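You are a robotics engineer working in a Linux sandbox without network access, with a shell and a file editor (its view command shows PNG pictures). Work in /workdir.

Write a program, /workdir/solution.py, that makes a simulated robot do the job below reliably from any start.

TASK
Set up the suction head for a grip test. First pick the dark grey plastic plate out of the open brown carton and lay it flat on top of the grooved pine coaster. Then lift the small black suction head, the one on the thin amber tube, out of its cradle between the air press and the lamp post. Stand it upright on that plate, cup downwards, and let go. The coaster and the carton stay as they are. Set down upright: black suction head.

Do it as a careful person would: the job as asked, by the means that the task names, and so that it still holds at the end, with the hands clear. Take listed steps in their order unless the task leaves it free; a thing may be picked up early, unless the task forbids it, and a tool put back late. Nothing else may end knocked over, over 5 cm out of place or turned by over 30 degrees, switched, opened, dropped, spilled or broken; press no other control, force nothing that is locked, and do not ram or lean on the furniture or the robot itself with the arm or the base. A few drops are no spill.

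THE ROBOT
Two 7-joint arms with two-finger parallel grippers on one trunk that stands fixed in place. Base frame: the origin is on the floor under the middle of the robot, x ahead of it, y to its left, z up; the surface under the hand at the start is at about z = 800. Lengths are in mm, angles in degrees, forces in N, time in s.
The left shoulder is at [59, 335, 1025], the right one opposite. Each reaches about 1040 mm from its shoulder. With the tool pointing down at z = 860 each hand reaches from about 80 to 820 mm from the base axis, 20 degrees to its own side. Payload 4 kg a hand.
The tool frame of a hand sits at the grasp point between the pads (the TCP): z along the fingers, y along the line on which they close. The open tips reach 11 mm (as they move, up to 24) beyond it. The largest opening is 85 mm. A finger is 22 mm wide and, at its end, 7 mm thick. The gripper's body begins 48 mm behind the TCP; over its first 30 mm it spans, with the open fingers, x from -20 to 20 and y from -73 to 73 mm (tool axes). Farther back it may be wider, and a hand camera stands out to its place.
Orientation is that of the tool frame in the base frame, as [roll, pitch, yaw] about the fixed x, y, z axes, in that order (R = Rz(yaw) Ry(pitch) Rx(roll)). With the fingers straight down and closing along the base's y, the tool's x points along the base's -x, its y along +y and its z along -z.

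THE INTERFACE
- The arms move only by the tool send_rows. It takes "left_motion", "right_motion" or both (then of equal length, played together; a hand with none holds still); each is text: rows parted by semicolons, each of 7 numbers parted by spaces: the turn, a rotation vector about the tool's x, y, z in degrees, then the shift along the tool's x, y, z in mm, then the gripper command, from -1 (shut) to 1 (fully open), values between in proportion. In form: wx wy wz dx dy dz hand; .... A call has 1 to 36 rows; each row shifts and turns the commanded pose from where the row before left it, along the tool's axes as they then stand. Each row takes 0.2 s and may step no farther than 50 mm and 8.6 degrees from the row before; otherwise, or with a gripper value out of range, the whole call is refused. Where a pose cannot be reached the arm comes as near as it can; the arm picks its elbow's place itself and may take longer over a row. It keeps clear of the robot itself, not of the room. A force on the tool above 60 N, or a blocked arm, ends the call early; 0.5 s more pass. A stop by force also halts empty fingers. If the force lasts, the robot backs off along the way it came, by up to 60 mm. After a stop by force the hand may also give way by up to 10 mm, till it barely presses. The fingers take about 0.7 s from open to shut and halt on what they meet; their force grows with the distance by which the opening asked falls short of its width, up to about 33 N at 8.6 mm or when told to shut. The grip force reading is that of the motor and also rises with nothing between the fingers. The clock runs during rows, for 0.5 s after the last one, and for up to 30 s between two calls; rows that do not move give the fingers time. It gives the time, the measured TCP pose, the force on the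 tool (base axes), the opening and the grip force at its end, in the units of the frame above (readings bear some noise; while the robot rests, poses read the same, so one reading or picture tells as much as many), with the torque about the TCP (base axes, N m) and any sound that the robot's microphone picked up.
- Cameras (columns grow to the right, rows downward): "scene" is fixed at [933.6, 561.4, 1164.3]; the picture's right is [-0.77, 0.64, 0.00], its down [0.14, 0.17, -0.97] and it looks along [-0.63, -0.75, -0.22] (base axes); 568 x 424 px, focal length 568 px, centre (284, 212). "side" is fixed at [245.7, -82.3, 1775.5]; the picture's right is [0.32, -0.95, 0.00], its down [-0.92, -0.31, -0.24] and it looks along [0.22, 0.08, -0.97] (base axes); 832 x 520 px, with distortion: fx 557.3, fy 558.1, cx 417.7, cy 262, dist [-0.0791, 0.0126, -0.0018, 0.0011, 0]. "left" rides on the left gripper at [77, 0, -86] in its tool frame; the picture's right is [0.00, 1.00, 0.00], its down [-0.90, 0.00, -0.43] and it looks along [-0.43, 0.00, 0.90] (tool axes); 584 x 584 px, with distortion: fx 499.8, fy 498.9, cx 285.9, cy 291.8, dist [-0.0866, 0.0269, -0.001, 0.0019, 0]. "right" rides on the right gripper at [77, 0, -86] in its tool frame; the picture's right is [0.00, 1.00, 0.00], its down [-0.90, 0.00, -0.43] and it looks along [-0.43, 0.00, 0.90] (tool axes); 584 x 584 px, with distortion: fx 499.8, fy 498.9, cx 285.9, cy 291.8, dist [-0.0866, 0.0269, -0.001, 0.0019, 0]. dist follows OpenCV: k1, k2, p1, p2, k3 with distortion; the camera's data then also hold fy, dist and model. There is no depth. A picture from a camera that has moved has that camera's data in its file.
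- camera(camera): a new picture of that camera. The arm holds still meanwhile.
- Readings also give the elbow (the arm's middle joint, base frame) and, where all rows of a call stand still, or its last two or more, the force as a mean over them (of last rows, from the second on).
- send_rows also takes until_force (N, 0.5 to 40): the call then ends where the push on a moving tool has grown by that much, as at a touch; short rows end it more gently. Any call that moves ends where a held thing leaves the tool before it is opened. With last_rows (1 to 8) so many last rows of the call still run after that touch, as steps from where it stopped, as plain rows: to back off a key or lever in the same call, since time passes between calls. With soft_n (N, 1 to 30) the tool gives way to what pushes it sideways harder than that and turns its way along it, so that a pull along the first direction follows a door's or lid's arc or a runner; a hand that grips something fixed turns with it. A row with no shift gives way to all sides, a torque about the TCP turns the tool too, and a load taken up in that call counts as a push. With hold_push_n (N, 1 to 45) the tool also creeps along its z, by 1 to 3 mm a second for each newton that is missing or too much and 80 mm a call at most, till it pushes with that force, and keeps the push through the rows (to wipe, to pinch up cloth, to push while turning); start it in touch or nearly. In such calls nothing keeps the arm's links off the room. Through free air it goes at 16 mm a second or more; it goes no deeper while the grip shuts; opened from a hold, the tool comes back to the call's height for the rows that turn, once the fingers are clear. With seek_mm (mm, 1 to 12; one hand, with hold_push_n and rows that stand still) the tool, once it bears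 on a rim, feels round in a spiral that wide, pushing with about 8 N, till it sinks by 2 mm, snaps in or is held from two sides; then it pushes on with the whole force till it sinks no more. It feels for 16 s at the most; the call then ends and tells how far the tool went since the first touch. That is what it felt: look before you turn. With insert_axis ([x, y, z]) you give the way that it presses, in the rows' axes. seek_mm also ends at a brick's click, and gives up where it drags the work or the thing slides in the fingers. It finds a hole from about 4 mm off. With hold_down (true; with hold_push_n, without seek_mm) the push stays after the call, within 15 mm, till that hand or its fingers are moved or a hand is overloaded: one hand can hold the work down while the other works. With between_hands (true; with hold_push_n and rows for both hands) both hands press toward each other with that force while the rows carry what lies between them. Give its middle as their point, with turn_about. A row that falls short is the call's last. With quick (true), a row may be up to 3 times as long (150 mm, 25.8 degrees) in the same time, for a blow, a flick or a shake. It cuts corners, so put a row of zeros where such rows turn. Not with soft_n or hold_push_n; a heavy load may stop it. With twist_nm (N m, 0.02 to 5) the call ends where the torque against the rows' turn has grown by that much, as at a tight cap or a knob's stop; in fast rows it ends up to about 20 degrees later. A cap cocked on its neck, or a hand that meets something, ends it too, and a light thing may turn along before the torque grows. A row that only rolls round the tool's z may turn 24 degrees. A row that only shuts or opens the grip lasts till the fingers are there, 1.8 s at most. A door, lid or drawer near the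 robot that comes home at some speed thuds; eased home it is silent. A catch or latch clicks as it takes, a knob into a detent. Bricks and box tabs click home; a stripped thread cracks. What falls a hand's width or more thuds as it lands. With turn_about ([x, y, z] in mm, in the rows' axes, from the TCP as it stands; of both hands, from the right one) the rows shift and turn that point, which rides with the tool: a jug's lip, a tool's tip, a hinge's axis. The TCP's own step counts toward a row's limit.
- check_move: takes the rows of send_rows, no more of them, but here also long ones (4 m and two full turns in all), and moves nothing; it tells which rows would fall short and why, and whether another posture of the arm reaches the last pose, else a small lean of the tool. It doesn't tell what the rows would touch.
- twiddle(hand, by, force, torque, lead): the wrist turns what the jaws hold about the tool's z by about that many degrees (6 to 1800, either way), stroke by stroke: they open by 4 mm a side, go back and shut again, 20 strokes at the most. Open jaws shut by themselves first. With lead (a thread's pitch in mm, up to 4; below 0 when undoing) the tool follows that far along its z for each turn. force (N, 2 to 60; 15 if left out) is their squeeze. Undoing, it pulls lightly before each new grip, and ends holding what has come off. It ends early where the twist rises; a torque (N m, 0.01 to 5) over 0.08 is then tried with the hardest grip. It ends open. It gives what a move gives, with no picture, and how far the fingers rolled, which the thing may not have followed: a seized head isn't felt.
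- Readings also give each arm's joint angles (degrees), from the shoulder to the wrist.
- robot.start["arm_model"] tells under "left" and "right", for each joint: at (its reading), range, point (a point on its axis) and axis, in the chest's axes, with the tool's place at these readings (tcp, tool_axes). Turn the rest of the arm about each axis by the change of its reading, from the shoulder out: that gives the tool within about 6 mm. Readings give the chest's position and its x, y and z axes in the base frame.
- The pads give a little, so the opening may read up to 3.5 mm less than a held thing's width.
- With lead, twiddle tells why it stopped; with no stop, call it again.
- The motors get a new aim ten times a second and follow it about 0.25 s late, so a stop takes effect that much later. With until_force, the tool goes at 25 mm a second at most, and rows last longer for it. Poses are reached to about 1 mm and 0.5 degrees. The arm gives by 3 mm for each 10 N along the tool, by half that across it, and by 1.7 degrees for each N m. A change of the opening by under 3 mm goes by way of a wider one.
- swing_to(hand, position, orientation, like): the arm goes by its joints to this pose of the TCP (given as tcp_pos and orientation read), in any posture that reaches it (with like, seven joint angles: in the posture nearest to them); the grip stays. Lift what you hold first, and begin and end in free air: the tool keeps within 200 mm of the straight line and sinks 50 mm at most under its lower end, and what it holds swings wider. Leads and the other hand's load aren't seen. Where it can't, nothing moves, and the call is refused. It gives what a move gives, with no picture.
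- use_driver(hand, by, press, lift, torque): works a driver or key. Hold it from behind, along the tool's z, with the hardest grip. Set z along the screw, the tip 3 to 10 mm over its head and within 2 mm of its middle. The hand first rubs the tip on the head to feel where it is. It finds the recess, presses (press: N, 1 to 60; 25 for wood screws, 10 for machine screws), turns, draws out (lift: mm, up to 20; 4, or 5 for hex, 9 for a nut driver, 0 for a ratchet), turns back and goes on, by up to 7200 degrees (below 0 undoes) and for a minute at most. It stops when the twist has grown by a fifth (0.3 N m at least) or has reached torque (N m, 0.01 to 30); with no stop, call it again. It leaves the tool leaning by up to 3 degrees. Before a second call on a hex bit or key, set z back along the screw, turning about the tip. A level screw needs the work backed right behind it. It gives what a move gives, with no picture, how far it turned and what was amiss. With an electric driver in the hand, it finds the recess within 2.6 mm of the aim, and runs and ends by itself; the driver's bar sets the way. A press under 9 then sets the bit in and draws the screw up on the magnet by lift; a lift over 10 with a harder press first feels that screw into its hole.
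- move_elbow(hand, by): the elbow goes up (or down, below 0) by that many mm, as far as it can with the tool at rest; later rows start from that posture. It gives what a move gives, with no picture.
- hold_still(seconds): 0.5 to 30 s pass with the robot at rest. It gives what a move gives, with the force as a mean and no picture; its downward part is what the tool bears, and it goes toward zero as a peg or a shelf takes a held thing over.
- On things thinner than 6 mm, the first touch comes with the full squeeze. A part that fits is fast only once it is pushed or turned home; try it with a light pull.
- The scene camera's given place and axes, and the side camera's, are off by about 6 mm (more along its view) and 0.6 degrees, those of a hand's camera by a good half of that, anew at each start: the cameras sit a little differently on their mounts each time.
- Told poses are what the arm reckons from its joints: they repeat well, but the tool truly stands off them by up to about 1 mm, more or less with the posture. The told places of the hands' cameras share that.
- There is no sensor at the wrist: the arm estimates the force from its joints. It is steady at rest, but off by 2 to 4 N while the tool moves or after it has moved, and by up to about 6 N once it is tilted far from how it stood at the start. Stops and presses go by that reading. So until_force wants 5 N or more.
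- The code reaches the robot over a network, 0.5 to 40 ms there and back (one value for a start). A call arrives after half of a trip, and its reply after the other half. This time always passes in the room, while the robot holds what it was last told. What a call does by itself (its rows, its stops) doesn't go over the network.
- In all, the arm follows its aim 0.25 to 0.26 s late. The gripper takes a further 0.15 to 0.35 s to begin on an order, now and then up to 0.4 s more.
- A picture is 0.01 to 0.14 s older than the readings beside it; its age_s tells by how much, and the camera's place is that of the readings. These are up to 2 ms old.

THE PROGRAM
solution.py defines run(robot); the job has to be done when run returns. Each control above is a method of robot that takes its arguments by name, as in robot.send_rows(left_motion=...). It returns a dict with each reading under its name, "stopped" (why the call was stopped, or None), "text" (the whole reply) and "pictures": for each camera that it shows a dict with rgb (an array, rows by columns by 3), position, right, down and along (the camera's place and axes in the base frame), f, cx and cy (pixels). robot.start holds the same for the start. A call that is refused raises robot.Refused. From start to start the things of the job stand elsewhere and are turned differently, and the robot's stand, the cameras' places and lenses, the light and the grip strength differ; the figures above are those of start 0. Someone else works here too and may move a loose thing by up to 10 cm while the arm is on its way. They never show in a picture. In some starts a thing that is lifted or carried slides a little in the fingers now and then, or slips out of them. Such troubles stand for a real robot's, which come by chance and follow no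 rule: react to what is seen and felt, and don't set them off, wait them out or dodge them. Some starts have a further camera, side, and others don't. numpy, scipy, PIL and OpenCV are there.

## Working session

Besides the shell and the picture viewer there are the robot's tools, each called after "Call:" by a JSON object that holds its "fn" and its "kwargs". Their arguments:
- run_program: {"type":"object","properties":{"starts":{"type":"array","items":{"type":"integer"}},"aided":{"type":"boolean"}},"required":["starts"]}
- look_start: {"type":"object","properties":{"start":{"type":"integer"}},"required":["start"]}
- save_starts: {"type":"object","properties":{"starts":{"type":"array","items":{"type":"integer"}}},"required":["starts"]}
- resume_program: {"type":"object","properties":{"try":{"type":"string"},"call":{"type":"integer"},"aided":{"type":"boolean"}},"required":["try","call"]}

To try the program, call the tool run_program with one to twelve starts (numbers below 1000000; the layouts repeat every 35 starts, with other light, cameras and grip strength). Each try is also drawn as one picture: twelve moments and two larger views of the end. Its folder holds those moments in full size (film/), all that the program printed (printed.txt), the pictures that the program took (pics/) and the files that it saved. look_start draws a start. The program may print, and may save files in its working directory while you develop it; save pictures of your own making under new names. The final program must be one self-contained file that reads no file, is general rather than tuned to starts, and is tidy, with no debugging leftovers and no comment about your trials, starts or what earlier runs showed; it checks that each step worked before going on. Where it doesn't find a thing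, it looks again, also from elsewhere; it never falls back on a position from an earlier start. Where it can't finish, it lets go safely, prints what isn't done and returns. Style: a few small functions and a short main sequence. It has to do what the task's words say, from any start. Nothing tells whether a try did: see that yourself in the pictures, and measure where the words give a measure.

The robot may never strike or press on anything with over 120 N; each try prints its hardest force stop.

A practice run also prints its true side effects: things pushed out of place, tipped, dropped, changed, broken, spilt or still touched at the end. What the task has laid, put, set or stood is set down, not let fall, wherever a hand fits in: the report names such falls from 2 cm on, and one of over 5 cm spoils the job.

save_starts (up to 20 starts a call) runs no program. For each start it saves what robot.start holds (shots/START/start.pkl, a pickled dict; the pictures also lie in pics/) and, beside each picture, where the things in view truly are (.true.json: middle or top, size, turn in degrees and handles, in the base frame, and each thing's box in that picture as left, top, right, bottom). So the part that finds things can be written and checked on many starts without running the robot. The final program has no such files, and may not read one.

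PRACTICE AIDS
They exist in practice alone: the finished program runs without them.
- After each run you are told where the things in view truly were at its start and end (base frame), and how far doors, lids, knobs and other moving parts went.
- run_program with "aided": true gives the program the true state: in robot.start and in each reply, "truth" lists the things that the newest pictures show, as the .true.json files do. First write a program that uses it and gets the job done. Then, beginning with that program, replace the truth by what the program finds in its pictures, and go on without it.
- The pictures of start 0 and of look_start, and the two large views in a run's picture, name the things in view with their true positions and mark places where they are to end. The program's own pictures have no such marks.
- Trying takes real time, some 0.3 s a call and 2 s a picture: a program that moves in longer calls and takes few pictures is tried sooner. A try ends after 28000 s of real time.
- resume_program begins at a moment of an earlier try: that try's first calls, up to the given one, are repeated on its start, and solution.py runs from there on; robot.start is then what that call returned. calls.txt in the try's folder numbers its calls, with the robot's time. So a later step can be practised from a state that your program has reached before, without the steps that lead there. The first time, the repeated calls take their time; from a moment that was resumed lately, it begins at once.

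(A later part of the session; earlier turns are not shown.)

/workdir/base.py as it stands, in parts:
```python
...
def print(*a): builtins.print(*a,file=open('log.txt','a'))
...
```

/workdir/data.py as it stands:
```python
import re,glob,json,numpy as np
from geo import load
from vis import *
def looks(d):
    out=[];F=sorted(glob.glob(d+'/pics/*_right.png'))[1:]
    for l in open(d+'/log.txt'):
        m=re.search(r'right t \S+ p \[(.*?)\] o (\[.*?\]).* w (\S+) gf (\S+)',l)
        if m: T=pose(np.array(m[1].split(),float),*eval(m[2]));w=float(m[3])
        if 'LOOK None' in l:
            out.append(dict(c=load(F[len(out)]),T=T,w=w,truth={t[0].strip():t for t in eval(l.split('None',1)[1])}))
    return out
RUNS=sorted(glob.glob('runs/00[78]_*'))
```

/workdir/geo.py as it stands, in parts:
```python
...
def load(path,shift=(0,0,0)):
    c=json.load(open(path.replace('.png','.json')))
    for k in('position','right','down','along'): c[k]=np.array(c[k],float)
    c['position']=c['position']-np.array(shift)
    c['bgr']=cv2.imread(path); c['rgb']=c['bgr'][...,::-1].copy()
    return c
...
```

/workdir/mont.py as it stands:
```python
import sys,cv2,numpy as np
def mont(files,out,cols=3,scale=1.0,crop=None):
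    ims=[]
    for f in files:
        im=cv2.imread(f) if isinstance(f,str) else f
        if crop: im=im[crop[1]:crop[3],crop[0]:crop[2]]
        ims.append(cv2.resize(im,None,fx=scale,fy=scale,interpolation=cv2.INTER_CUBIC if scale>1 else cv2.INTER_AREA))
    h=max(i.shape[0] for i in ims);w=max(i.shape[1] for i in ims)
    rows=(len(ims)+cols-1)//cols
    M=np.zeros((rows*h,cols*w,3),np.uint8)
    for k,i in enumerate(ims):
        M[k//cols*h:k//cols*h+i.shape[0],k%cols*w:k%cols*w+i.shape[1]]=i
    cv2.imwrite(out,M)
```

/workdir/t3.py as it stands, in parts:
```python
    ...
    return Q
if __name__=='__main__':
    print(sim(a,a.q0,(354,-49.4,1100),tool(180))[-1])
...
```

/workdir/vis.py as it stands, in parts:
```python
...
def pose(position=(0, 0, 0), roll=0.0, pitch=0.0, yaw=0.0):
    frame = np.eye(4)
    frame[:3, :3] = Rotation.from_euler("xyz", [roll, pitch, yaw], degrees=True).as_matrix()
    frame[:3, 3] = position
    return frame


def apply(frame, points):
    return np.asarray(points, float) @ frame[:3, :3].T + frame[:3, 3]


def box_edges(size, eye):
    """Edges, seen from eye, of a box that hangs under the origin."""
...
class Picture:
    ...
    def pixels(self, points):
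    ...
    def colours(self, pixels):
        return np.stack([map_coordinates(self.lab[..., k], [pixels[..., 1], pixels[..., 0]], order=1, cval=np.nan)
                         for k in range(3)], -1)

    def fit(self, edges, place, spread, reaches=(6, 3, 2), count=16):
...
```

```bash
cd /workdir; cat >> data.py <<'E'
def draw(P,c,edges,F,info=None,s=2,crop=None):
    im=cv2.resize((255*(c['bgr']/255.)**.75).astype('uint8'),None,fx=s,fy=s,interpolation=cv2.INTER_CUBIC)
    for a,b in edges:
        for p in P.pixels(apply(F,np.linspace(a,b,40))): cv2.circle(im,tuple(((p+.5)*s-.5).round().astype(int)),0,(0,255,0),-1)
    if info is not None:
        for p,sh,m in zip(*info): cv2.circle(im,tuple(((p+.5)*s-.5).round().astype(int)),2,(255,128,0) if sh and abs(m)<1 else (0,0,255),-1)
    if crop:
        u=(P.pixels(apply(F,np.mean(edges,axis=(0,1))))*s).astype(int); o=np.clip(u-crop//2,0,im.shape[0]-crop); im=im[o[1]:o[1]+crop,o[0]:o[0]+crop]
    return im
E
cat > t5.py <<'E'
from data import *
from mont import mont
np.set_printoptions(suppress=True,precision=2,linewidth=200)
L=looks('runs/008_start13'); ims=[]
for k,name,size,z in[(0,'plate',(87,51,14.5),818.7),(1,'plate',(87,51,14.5),818.7),(7,'oaster',(95,95,12),870),(7,'plate',(87,51,14.5),884.6),(4,'oaster',(95,95,12),870),(-1,'oaster',(95,95,12),870)]:
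    l=L[k]; t=l['truth'][name]; P=Picture(l['c']); F=pose((*t[1][:2],z),yaw=t[2]); E=box_edges(size,apply(np.linalg.inv(F),P.eye))
    pl=lambda v:F@pose(v[:3],yaw=v[3])
    v,q,info=P.fit(E,pl,np.array([5,5,5,2.]),(14,8,4,2)); print(v,q)
    ims.append(draw(P,l['c'],E,pl(v),info,2,580))
mont(ims,'v/a.png',3)
E
python3 t5.py
```

```text
[-4.58 -3.69  3.53 -0.31] 1.0
[-3.99 -3.83  5.76 -0.19] 0.6875
[-1.62  3.21 -7.   -0.45] 0.8035714285714286
[-2.67 -3.75  6.45 -0.75] 0.7142857142857143
[-5.32 -1.06  5.46 -0.3 ] 0.59375
[-4.01  3.46  5.53 -0.6 ] 0.828125
```

View /workdir/v/a.png

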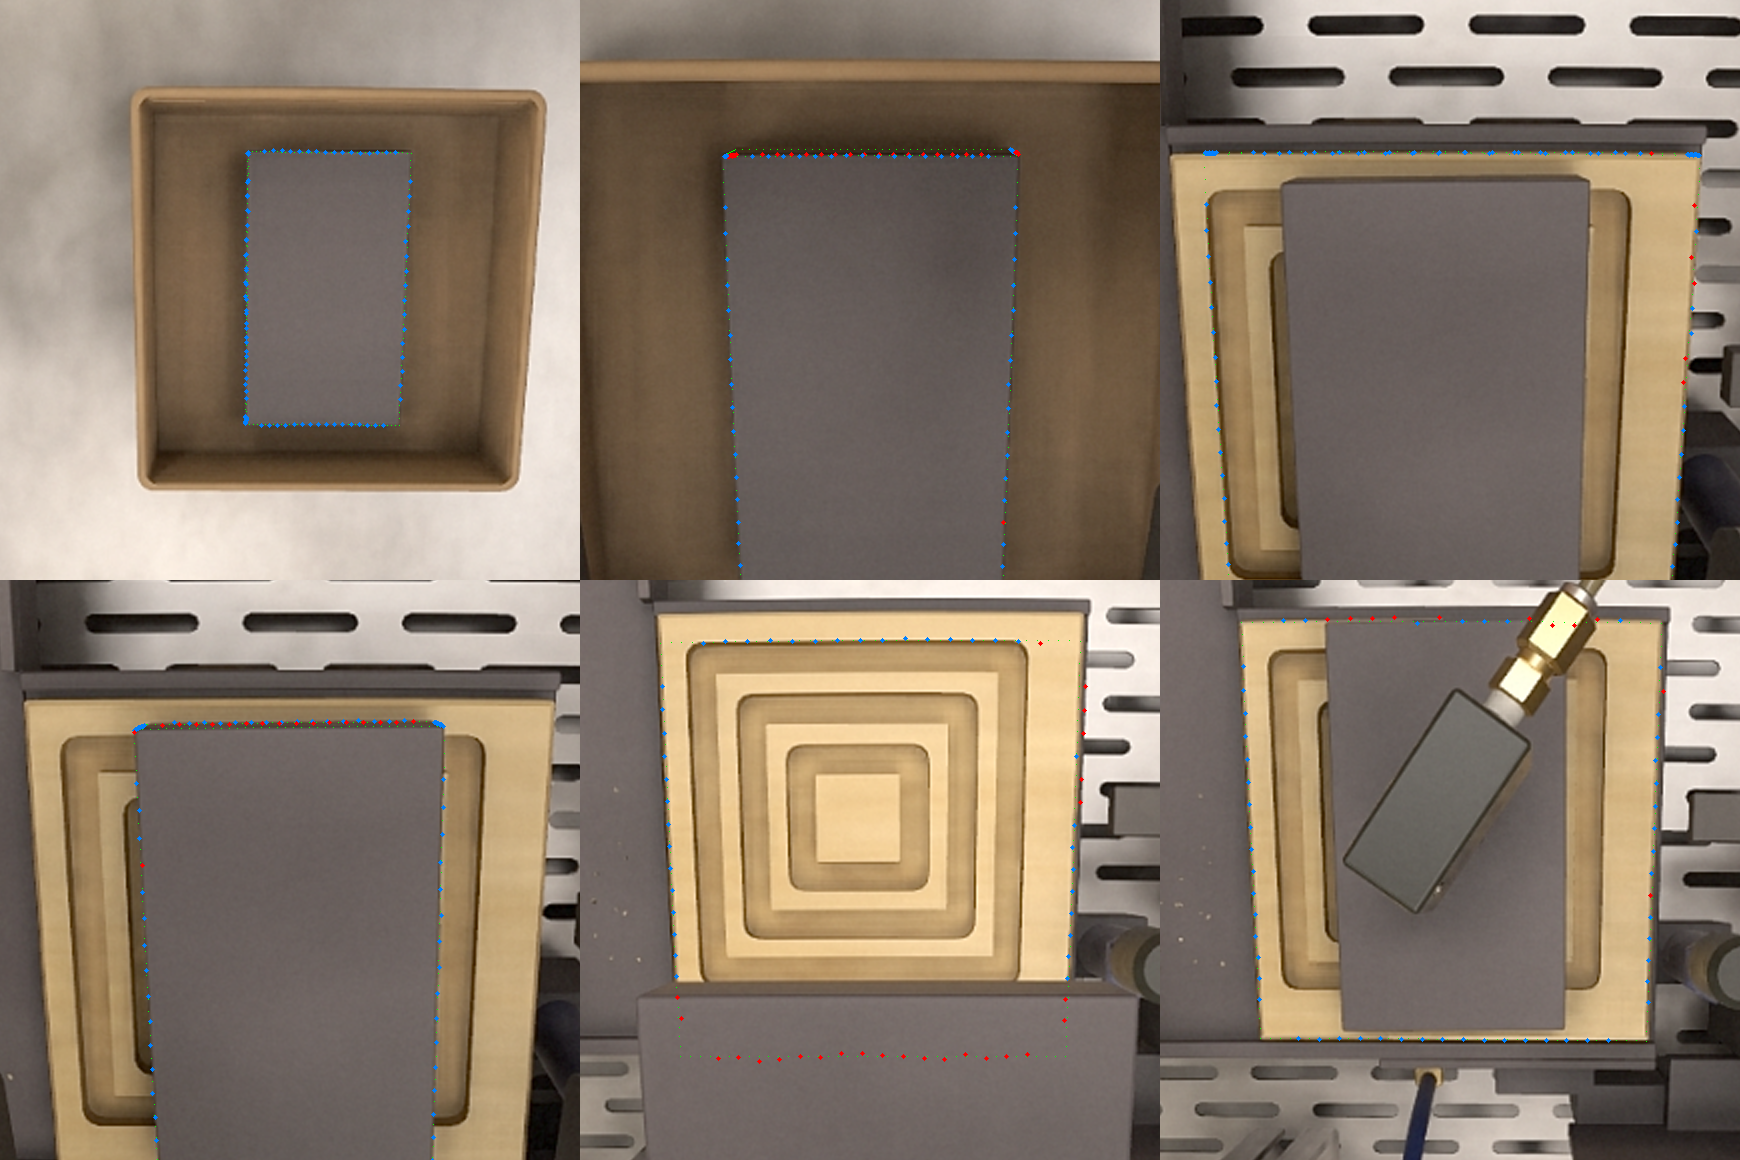

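```bash
cd /workdir; cat > cal1.py <<'E'
from data import *
import pickle
np.set_printoptions(suppress=True,precision=2,linewidth=200)
def square(a,b): 
    P=np.array([[-a,-b,0],[a,-b,0],[a,b,0],[-a,b,0]])/2; return [np.array([P[i],P[(i+1)%4]]) for i in range(4)]
def pic(l,x):
    R=l['T'][:3,:3]; P=Picture(l['c'],R@x[:3]); P.axes=P.axes@(R@Rotation.from_rotvec(np.radians(x[3:6])).as_matrix()@R.T).T; return P
if __name__=='__main__':
  res={}
  for d in RUNS:
    L=looks(d); x=np.zeros(12)
    for stage in (1,2,3):
      obs=[]
      for k,name,size,z,sides in[(0,'plate',(87,51),818.7,(0,1,2,3)),(1,'plate',(87,51),818.7,(0,1,2,3)),(7,'oaster',(95,95),870,(1,3)),(4,'oaster',(95,95),870,(1,2,3)),(-1,'oaster',(95,95),870,(0,1,3)),(10,'n head',(34,16),908,(0,1,2,3))][:(2,5,6)[stage-1]]:
        l=L[k]; t=l['truth'][name]; P=pic(l,x); F=pose((*t[1][:2],z),yaw=t[2])
        if name=='n head': F=F@pose((-14,0,0))
        E=[square(*size)[i] for i in sides]
        v,q,(found,sharp,miss)=P.fit(E,lambda v:F@pose(v[:3],yaw=v[3]),np.array([5,5,5,2.]),(20,14,8,4,2) if stage==1 else (5,3,2))
        along=np.linspace(0.1,0.9,16)[:,None]; pts=np.concatenate([a+along*(b-a) for a,b in E]); ah=pts+np.repeat([(b-a)*.01 for a,b in E],16,0)
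        tg=P.pixels(apply(F,ah))-P.pixels(apply(F,pts)); n=tg[:,::-1]*[1,-1]/np.linalg.norm(tg,axis=1)[:,None]
        ok=sharp&(abs(miss)<1); obs.append((l,Picture(l['c']),name,F,pts[ok],found[ok],n[ok]))
      def f(x):
        r=[]
        for l,P,name,F,pts,found,n in obs:
            i=['plate','oaster','n head'].index(name)*2+6
            W=apply(pose(np.r_[x[i:i+2],0])@F,pts)
            R=l['T'][:3,:3]; dR=R@Rotation.from_rotvec(np.radians(x[3:6])).as_matrix()@R.T
            W=(W-P.eye-R@x[:3])@dR+P.eye
            r.append(((P.pixels(W)-found)*n).sum(1))
        return np.r_[np.concatenate(r),x[6:]*6,x[3:6]*12]
      x=least_squares(f,x,loss='linear').x
    res[d]=x; print(d[5:],x,f(x).std().round(2),[len(o[4]) for o in obs])
  pickle.dump(res,open('cal.pkl','wb'))
E
python3 cal1.py; cat > t6.py <<'E'
from cal1 import *
from mont import mont
cal=pickle.load(open('cal.pkl','rb')); ims=[]
for d in RUNS[:6]:
    l=looks(d)[0]; P=pic(l,cal[d])
    # rectify onto the plane x=11 and the plane |y|=42.6
    z,y=np.mgrid[16:-32:-.1,36:56:.1]; row=[]
    for sg in(-1,1):
        W=np.stack([np.full_like(y,11),sg*y,z],-1); im=P.colours(P.pixels(apply(l['T'],W)))[...,0]; row.append(im)
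    im=(255*(np.nan_to_num(np.hstack(row))/100)**.6).astype('uint8'); im=cv2.cvtColor(im,cv2.COLOR_GRAY2BGR)
    for o in(0,200):
        for yy in (42.6,44,49): im[::6,o+int((yy-36)*10)]=(0,255,0)
    for zz in(11,-26): im[int((16-zz)*10),::6]=(0,255,0)
    ims.append(im)
mont(ims,'v/a.png',3)
E
python3 t6.py
```

```text
007_start2 [-1.09  2.51  4.21 -0.12 -0.06  0.    0.65 -0.58  0.48  0.34  0.31 -0.07] 0.8 [64, 64, 31, 41, 48, 41]
007_start21 [ 1.35 -2.46  2.62 -0.05  0.02  0.05 -0.82 -0.94  0.04 -0.25 -0.57 -0.93] 0.81 [64, 64, 31, 42, 46, 40]
008_start10 [ 0.52 -0.47 -1.74 -0.07 -0.1   0.05 -0.42 -1.    0.3  -0.34 -0.07 -0.72] 0.73 [64, 64, 31, 40, 48, 38]
008_start11 [-2.47  0.87  2.46 -0.01 -0.2  -0.03 -0.23 -0.5   0.18 -0.19 -0.05 -0.34] 0.68 [64, 64, 30, 41, 48, 38]
008_start13 [-4.47  3.03  6.02 -0.17 -0.16 -0.08 -0.2   0.33  0.02  0.67 -0.88  0.42] 1.35 [64, 64, 28, 46, 48, 50]
008_start19 [ 2.97  2.66 -6.68 -0.21 -0.34  0.15 -0.47  0.26  0.25 -0.84  0.38  0.53] 1.11 [64, 64, 27, 43, 47, 22]
008_start24 [-3.79 -0.55  2.59 -0.12 -0.29  0.05 -0.77 -0.54  0.29 -0.39 -0.38 -0.24] 0.7 [64, 64, 30, 41, 48, 34]
008_start3 [ 2.64 -0.06 -1.37  0.16 -0.5   0.07  0.68  0.13  0.34  0.94 -0.25  0.48] 0.76 [64, 64, 31, 42, 48, 43]
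008_start4 [ 2.2  -1.3  -8.47  0.15 -0.07  0.16  1.74 -0.12  0.58  0.9   0.83  0.47] 0.98 [64, 64, 29, 42, 44, 51]
008_start7 [-1.89  0.13 -2.74 -0.03 -0.19  0.09 -0.14 -0.66  0.39 -0.17  0.05 -0.27] 0.6 [64, 64, 28, 42, 43, 28]
```

View /workdir/v/a.png

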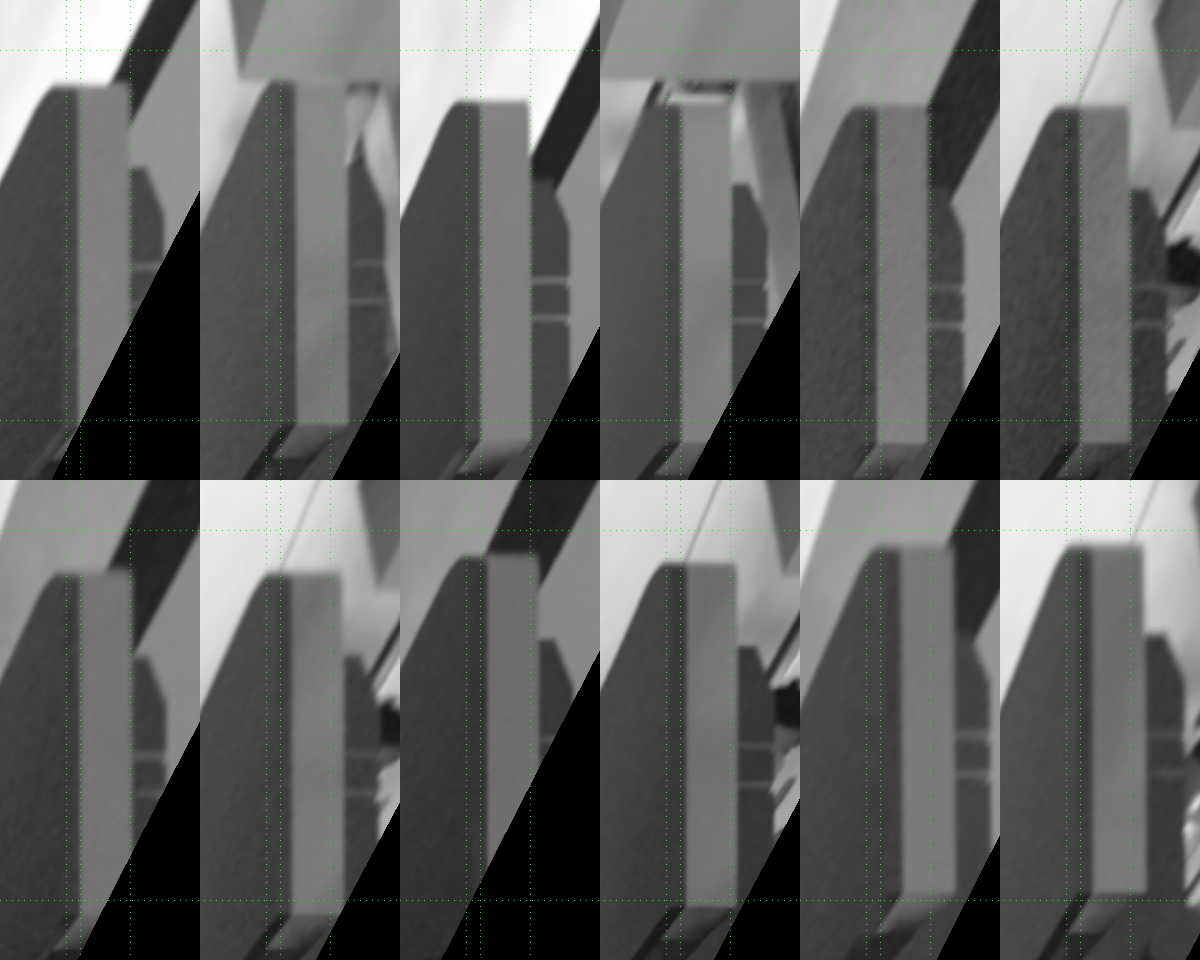

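```bash
cd /workdir
cat > vis2.py <<'E'
import itertools

import cv2
import numpy as np
from scipy.spatial.transform import Rotation


def pose(x=0.0, y=0.0, z=0.0, roll=0.0, pitch=0.0, yaw=0.0):
    return poses(np.array([[x, y, z, roll, pitch, yaw]], float))[0]


def poses(values):
    frames = np.tile(np.eye(4), (len(values), 1, 1))
    frames[:, :3, :3] = Rotation.from_euler("xyz", values[:, 3:], degrees=True).as_matrix()
    frames[:, :3, 3] = values[:, :3]
    return frames


def apply(frame, points):
    return np.asarray(points, float) @ frame[:3, :3].T + frame[:3, 3]


def rectangle(x0, x1, half_width, z=0.0):
    """Sides of a level rectangle as (start, end, outward): first the two along x, then the ends."""
    w = half_width
    return [[(x0, -w, z), (x1, -w, z), (0, -1, 0)], [(x0, w, z), (x1, w, z), (0, 1, 0)],
            [(x0, -w, z), (x0, w, z), (-1, 0, 0)], [(x1, -w, z), (x1, w, z), (1, 0, 0)]]


class Picture:
    def __init__(self, data, mount_error=(0, 0, 0)):
        self.axes = np.array([data["right"], data["down"], data["along"]], float)
        self.eye = np.array(data["position"], float) + mount_error
        self.focal = np.array([data["f"], data.get("fy", data["f"])])
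        self.centre = np.array([data["cx"], data["cy"]])
        self.dist = np.array(data.get("dist", np.zeros(5)))
        rgb = np.asarray(data["rgb"], np.float32)
        self.lab = cv2.cvtColor(cv2.GaussianBlur(rgb, (0, 0), 1.0) / 255, cv2.COLOR_RGB2Lab)

    def pixels(self, seen):
        x, y = (np.clip(seen[..., k] / np.maximum(seen[..., 2], 1), -1, 1) for k in (0, 1))
        k1, k2, p1, p2, k3 = map(float, self.dist)
        r = x * x + y * y
        gain = 1 + r * (k1 + r * (k2 + r * k3))
        u = x * gain + 2 * p1 * x * y + p2 * (r + 2 * x * x)
        v = y * gain + 2 * p2 * x * y + p1 * (r + 2 * y * y)
        return u * float(self.focal[0]) + float(self.centre[0]), v * float(self.focal[1]) + float(self.centre[1])

    def colours(self, frames, points):
        """Lab colours [frame, *point, channel] at points that ride in each of the frames."""
        turn = (self.axes @ frames[:, :3, :3]).astype(np.float32)
        shift = ((frames[:, :3, 3] - self.eye) @ self.axes.T).astype(np.float32)
        seen = points.reshape(-1, 3).astype(np.float32) @ turn.transpose(0, 2, 1) + shift[:, None]
        lab = cv2.remap(self.lab, *self.pixels(seen), cv2.INTER_LINEAR, borderMode=cv2.BORDER_REPLICATE)
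        return lab.reshape(len(frames), *points.shape)

    def search(self, edges, rate, around, span, step, thickness=0.0, finest=0.25):
        """Best (frame, rating) of an outline within span of around, by ever finer grids.

        span is (x, y, z, roll, pitch, yaw); rate judges the colours just inside and outside the edges."""
        start, end, out = np.array(edges, float).transpose(1, 0, 2)
        lever = np.linalg.norm(np.r_[start, end], axis=1).max()
        unit = np.r_[1, 1, 1, [np.degrees(1 / lever)] * 3]
        span, count = np.array(span, float), 5
        while True:
            on = start[:, None] + np.linspace(0.1, 0.9, count)[:, None] * (end - start)[:, None]
            faces_eye = ((apply(np.linalg.inv(around), self.eye) - start) * out).sum(axis=1) > 0
            gap = out[:, None] * (step + 0.25)
            points = np.stack([on - gap, on + gap - np.outer(faces_eye, [0, 0, thickness])[:, None]])
            ticks = [np.arange(-(n := round(s / (step * u))), n + 1) * step * u for s, u in zip(span, unit)]
            grid = np.stack(np.meshgrid(*ticks), -1).reshape(-1, 6)
            ratings = np.concatenate([rate(*self.colours(around @ poses(part), points).swapaxes(0, 1))
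                                      for part in np.array_split(grid, len(grid) // 4000 + 1)])
            around = around @ pose(*grid[ratings.argmax()])
            if step <= finest:
                return around, ratings.max()
            span, step, count = (span > 0) * unit * step * 1.5, step / 2, 12


def contrast(inside, outside):
    """Per edge, how clearly the two sides differ."""
    return np.log1p(np.linalg.norm(inside - outside, axis=-1) / 2).mean(axis=-1)
E
cat > fing.py <<'E'
from vis2 import *
import pickle,glob,json
from geo import load
import data
np.set_printoptions(suppress=True,precision=1,linewidth=200)
def fingers(yi=44.3,yo=49.3,z0=-27.5,z1=7.3,zt=9.5,yp=42.6):
    return [e for s in(-1,1) for e in(
      [(11,s*yi,z0),(11,s*yi,z1),(0,-s,0)],
      [(11,s*yi,z0),(11,s*yo,z0),(0,0,-1)],
      [(11,s*yo,z0+12),(11,s*yo,z1),(0,s,0)],
      [(11,s*yp,z1),(11,s*yo,z1),(0,0,1)],
      [(-11,s*yp,z0+10),(-11,s*yp,z1-2),(-.5,-s*.85,0)])]
def rate(i,o):
    c=contrast(i,o); lighter=np.log1p(np.maximum(i[...,0]-o[...,0],0)/2).mean(-1)
    return c.mean(1)+lighter[:,[0,5]].min(1)+.5*lighter[:,[1,6]].mean(1)-.1*i[:,[0,5],:,0].std(-1).mean(1)
if __name__=='__main__':
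  cal=pickle.load(open('cal.pkl','rb')); D=[]
  import time
  for d in data.RUNS:
    l=data.looks(d)[0]; P=Picture(l['c']); t=time.time()
    F,r=P.search(fingers(),rate,l['T'],(10,10,14,0,0,0),1.0)
    e=-(np.linalg.inv(l['T'])@F)[:3,3]
    x=cal[d]; tip=np.array([-66,0,80.]); eff=x[:3]+np.cross(np.radians(x[3:6]),tip)
    print(d,e,e-eff,round(r,2),round(time.time()-t,2)); D.append(e-eff)
  print(np.mean(D,0),np.std(D,0))
  A=[]
  for s in range(35):
    st=pickle.load(open(f'shots/{s}/start.pkl','rb'))
    for h in('left','right'):
        T=pose(*st[h+'_tcp_pos'],*st[h+'_orientation']); F,r=Picture(st['pictures'][h]).search(fingers(),rate,T,(10,10,14,0,0,0),1.0)
        A.append([*-(np.linalg.inv(T)@F)[:3,3],r])
  A=np.array(A); print(A.mean(0),A.std(0),A.min(0),A.max(0)); print(np.sort(A[:,3]))
E
python3 fing.py
```

```text
Traceback (most recent call last):
  File "/workdir/fing.py", line 21, in <module>
    F,r=P.search(fingers(),rate,l['T'],(10,10,14,0,0,0),1.0)
        ~~~~~~~~^^^^^^^^^^^^^^^^^^^^^^^^^^^^^^^^^^^^^^^^^^^^
  File "/workdir/vis2.py", line 72, in search
    ratings = np.concatenate([rate(*self.colours(around @ poses(part), points).swapaxes(0, 1))
                              ~~~~^^^^^^^^^^^^^^^^^^^^^^^^^^^^^^^^^^^^^^^^^^^^^^^^^^^^^^^^^^^^
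  File "/workdir/fing.py", line 15, in rate
    return c.mean(1)+lighter[:,[0,5]].min(1)+.5*lighter[:,[1,6]].mean(1)-.1*i[:,[0,5],:,0].std(-1).mean(1)
           ~~~~~~~~~~~~~~~~~~~~~~~~~~~~~~~~~~~~~~~~~~~~~~~~~~~~~~~~~~~~~^~~~~~~~~~~~~~~~~~~~~~~~~~~~~~~~~~
ValueError: operands could not be broadcast together with shapes (3198,) (2,) 
```

```bash
cd /workdir && ls -la && echo ------- && cat base.py && echo ------- && cat e2.py
```

```text
total 120
drwxr-xr-x  7 agent agent 4096 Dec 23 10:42 .
drwxr-xr-x 22 root  root  4096 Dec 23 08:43 ..
-rw-r--r--  1 agent agent  866 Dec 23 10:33 an1.py
-rw-r--r--  1 agent agent 2635 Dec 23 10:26 base.py
-rw-r--r--  1 agent agent 1568 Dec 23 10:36 cal.pkl
-rw-r--r--  1 agent agent 1988 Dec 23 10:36 cal1.py
-rw-r--r--  1 agent agent 1182 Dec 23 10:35 data.py
-rw-r--r--  1 agent agent  786 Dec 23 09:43 e1.py
-rw-r--r--  1 agent agent 1915 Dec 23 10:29 e2.py
-rw-r--r--  1 agent agent 1513 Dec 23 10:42 fing.py
-rw-r--r--  1 agent agent 2142 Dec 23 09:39 geo.py
-rw-r--r--  1 agent agent 3038 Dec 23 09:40 kin.py
-rw-r--r--  1 agent agent  603 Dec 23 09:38 mont.py
drwxr-xr-x  2 agent agent 4096 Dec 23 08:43 pics
drwxr-xr-x 23 agent agent 4096 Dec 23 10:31 runs
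drwxr-xr-x 37 agent agent 4096 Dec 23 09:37 shots
-rw-r--r--  1 agent agent 4550 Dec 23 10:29 solution.py
drwxr-xr-x  3 agent agent 4096 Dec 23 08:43 start0
-rw-r--r--  1 agent agent  740 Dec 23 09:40 t1.py
-rw-r--r--  1 agent agent  495 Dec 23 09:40 t2.py
-rw-r--r--  1 agent agent  746 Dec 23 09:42 t3.py
-rw-r--r--  1 agent agent  948 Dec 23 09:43 t4.py
-rw-r--r--  1 agent agent  650 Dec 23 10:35 t5.py
-rw-r--r--  1 agent agent  676 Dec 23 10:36 t6.py
-rw-r--r--  1 agent agent  890 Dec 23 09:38 tab.py
drwxr-xr-x  2 agent agent 4096 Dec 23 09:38 v
-rw-r--r--  1 agent agent 3701 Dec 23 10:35 vis.py
-rw-r--r--  1 agent agent 4096 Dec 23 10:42 vis2.py
-------
import numpy as np, cv2
from scipy.spatial.transform import Rotation as Rot
np.set_printoptions(suppress=True,precision=1,linewidth=200)
import builtins,json
def print(*a): builtins.print(*a,file=open('log.txt','a'))
def tool(yaw,tilt=0):
    x=np.array([np.cos(np.radians(yaw)),np.sin(np.radians(yaw)),0]); z=np.array([0,0,-1.])
    return np.c_[x,np.cross(z,x),z]@Rot.from_euler('y',tilt,degrees=True).as_matrix()
NAMES=('grey plastic plate','coaster carton','grooved pine coaster','black suction head')
class Hand:
    def __init__(s,robot,side):
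        s.robot,s.side,s.grip=robot,side,1.0; s.note(robot.start)
    def note(s,r,tag=''):
        s.r=r; s.p=np.array(r[s.side+'_tcp_pos'],float); s.R=Rot.from_euler('xyz',r[s.side+'_orientation'],degrees=True).as_matrix()
        s.q=np.array(r[s.side+'_joint angles']); s.width=r[s.side+'_width']; s.force=np.array(r[s.side+'_wrist_force'])
        print(tag,s.side,'t',r['clock'],'p',s.p,'o',r[s.side+'_orientation'],'q',s.q,'el',r[s.side+'_elbow'],'w',s.width,'gf',r[s.side+'_grip_force'],'F',s.force,r['stopped'],list(r.get('pictures',{})))
        extra=[l for l in r['text'].split('\n') if not l.startswith(('left','right','chest','clock','stop'))]
        if extra: print('   EXTRA',extra)
        return r
    def rows(s,p,R,step,turn):
        w=Rot.from_matrix(s.R.T@R).as_rotvec(); d=np.asarray(p,float)-s.p
        n=int(max(1,np.ceil(np.linalg.norm(d)/step),np.ceil(np.degrees(np.linalg.norm(w))/turn)))
        return [[*np.degrees(w/n),*((s.R@Rot.from_rotvec(w*i/n).as_matrix()).T@d/n),s.grip] for i in range(n)]
    def send(s,rows,tag='',**k):
        for i in range(0,len(rows),36):
            r=s.note(s.robot.send_rows(**{s.side+'_motion':';'.join(' '.join(f'{v:.3f}' for v in x) for x in rows[i:i+36])},**k),tag)
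            if r['stopped']: break
        return r
    def move(s,p,R=None,step=30,turn=6,**k):
        return s.send(s.rows(p,s.R if R is None else R,step,turn),f'move{np.round(p,1)}',**k)
    def jaws(s,mm,n=4):
        s.grip=float(np.clip(mm/42.5-1,-1,1)); return s.send([[0]*6+[s.grip]]*n,f'jaws{mm}')
    def swing(s,p,R,like):
        return s.note(s.robot.swing_to(hand=s.side,position=[float(v) for v in p],orientation=[float(v) for v in Rot.from_matrix(R).as_euler('xyz',degrees=True)],like=[float(v) for v in like]),'swing')
    def look(s,c=None):
        r=s.robot.camera(camera=c or s.side); s.r=r; print('  LOOK',c,[(t['name'][-6:],t['centre'],t['yaw'],t['tilt']) for t in r.get('truth',[]) if t['name'] in NAMES]); return r['pictures'][c or s.side]
def thing(r,name):
    for t in r['truth']:
        if t['name']==name: return t
-------
UP=np.array([0,0,1.])
def run(robot):
    L=Hand(robot,'left'); R=Hand(robot,'right')
    co=np.array(thing(robot.start,'grooved pine coaster')['centre']); o=co-[669,-115,864]; o[2]=0
    L.move([380,400,1150],tool(-140))
    R.move([340,-100+o[1],1100])
    R.swing([380,60+o[1],1050],tool(90,10),[82,30,60,80,-35,80,68]); R.look()
    pl=np.array(thing(R.r,'grey plastic plate')['centre'])
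    T=tool(90,10); R.grip=68/42.5-1
    R.move([pl[0],pl[1],900],T); R.look()
    pl=np.array(thing(R.r,'grey plastic plate')['centre'])
    g=np.array([pl[0],pl[1],807.5])-20.6*T[:,2]
    R.move(g+50*UP,T); R.move(g,T,step=8,until_force=10)
    R.jaws(0); R.look()
    R.move(g+50*UP,T,step=10); R.look()
    R.move([g[0],g[1],1000],T)
    R.move([450,-80,1020]+o,tool(45,10))
    T=tool(0,10)
    R.move([600,-120,1020]+o,T); R.look()
    co=np.array(thing(R.r,'grooved pine coaster')['centre'])
    g=np.array([co[0],co[1],873.5])-20.6*T[:,2]
    R.move(g+60*UP+[0,-10,0],T); R.look()
    R.move(g+8*UP,T,step=12)
    R.move(g-4*UP,T,step=2,until_force=6); R.look()
    R.jaws(66); R.move(g+68*UP,T); R.look()
    T=tool(-90,14); R.grip=28/42.5-1
    R.move([640,-200,970]+o,tool(0,10)); R.look()
    R.move([653,-228,960]+o,T); R.look()
    h=np.array(thing(R.r,'black suction head')['centre'])+[0,14,0]
    g=np.array([h[0],h[1]-3,891])-24*T[:,2]
    R.move(g+25*UP,T); R.look()
    R.move(g,T,step=4,until_force=8)
    R.jaws(0); R.look()
    R.move(g+45*UP,T,step=6); R.look()
    T=tool(-35,14); d=tool(-35,0)[:,0]
    pl=np.array(thing(R.r,'grey plastic plate')['centre'])
    g=np.array([pl[0],pl[1],914])+3*d-24*T[:,2]
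    R.move(g+22*UP,T,step=12,turn=5); R.look()
    R.move(g+5*UP,T,step=6)
    R.move(g-4*UP,T,step=1,until_force=5); R.look()
    R.jaws(22);R.jaws(40); R.look()
    R.move(R.p+35*UP,T,step=10); R.look()
    R.move([600,-130,1020]+o,tool(0,10)); R.look(); R.note(robot.hold_still(seconds=3))
```

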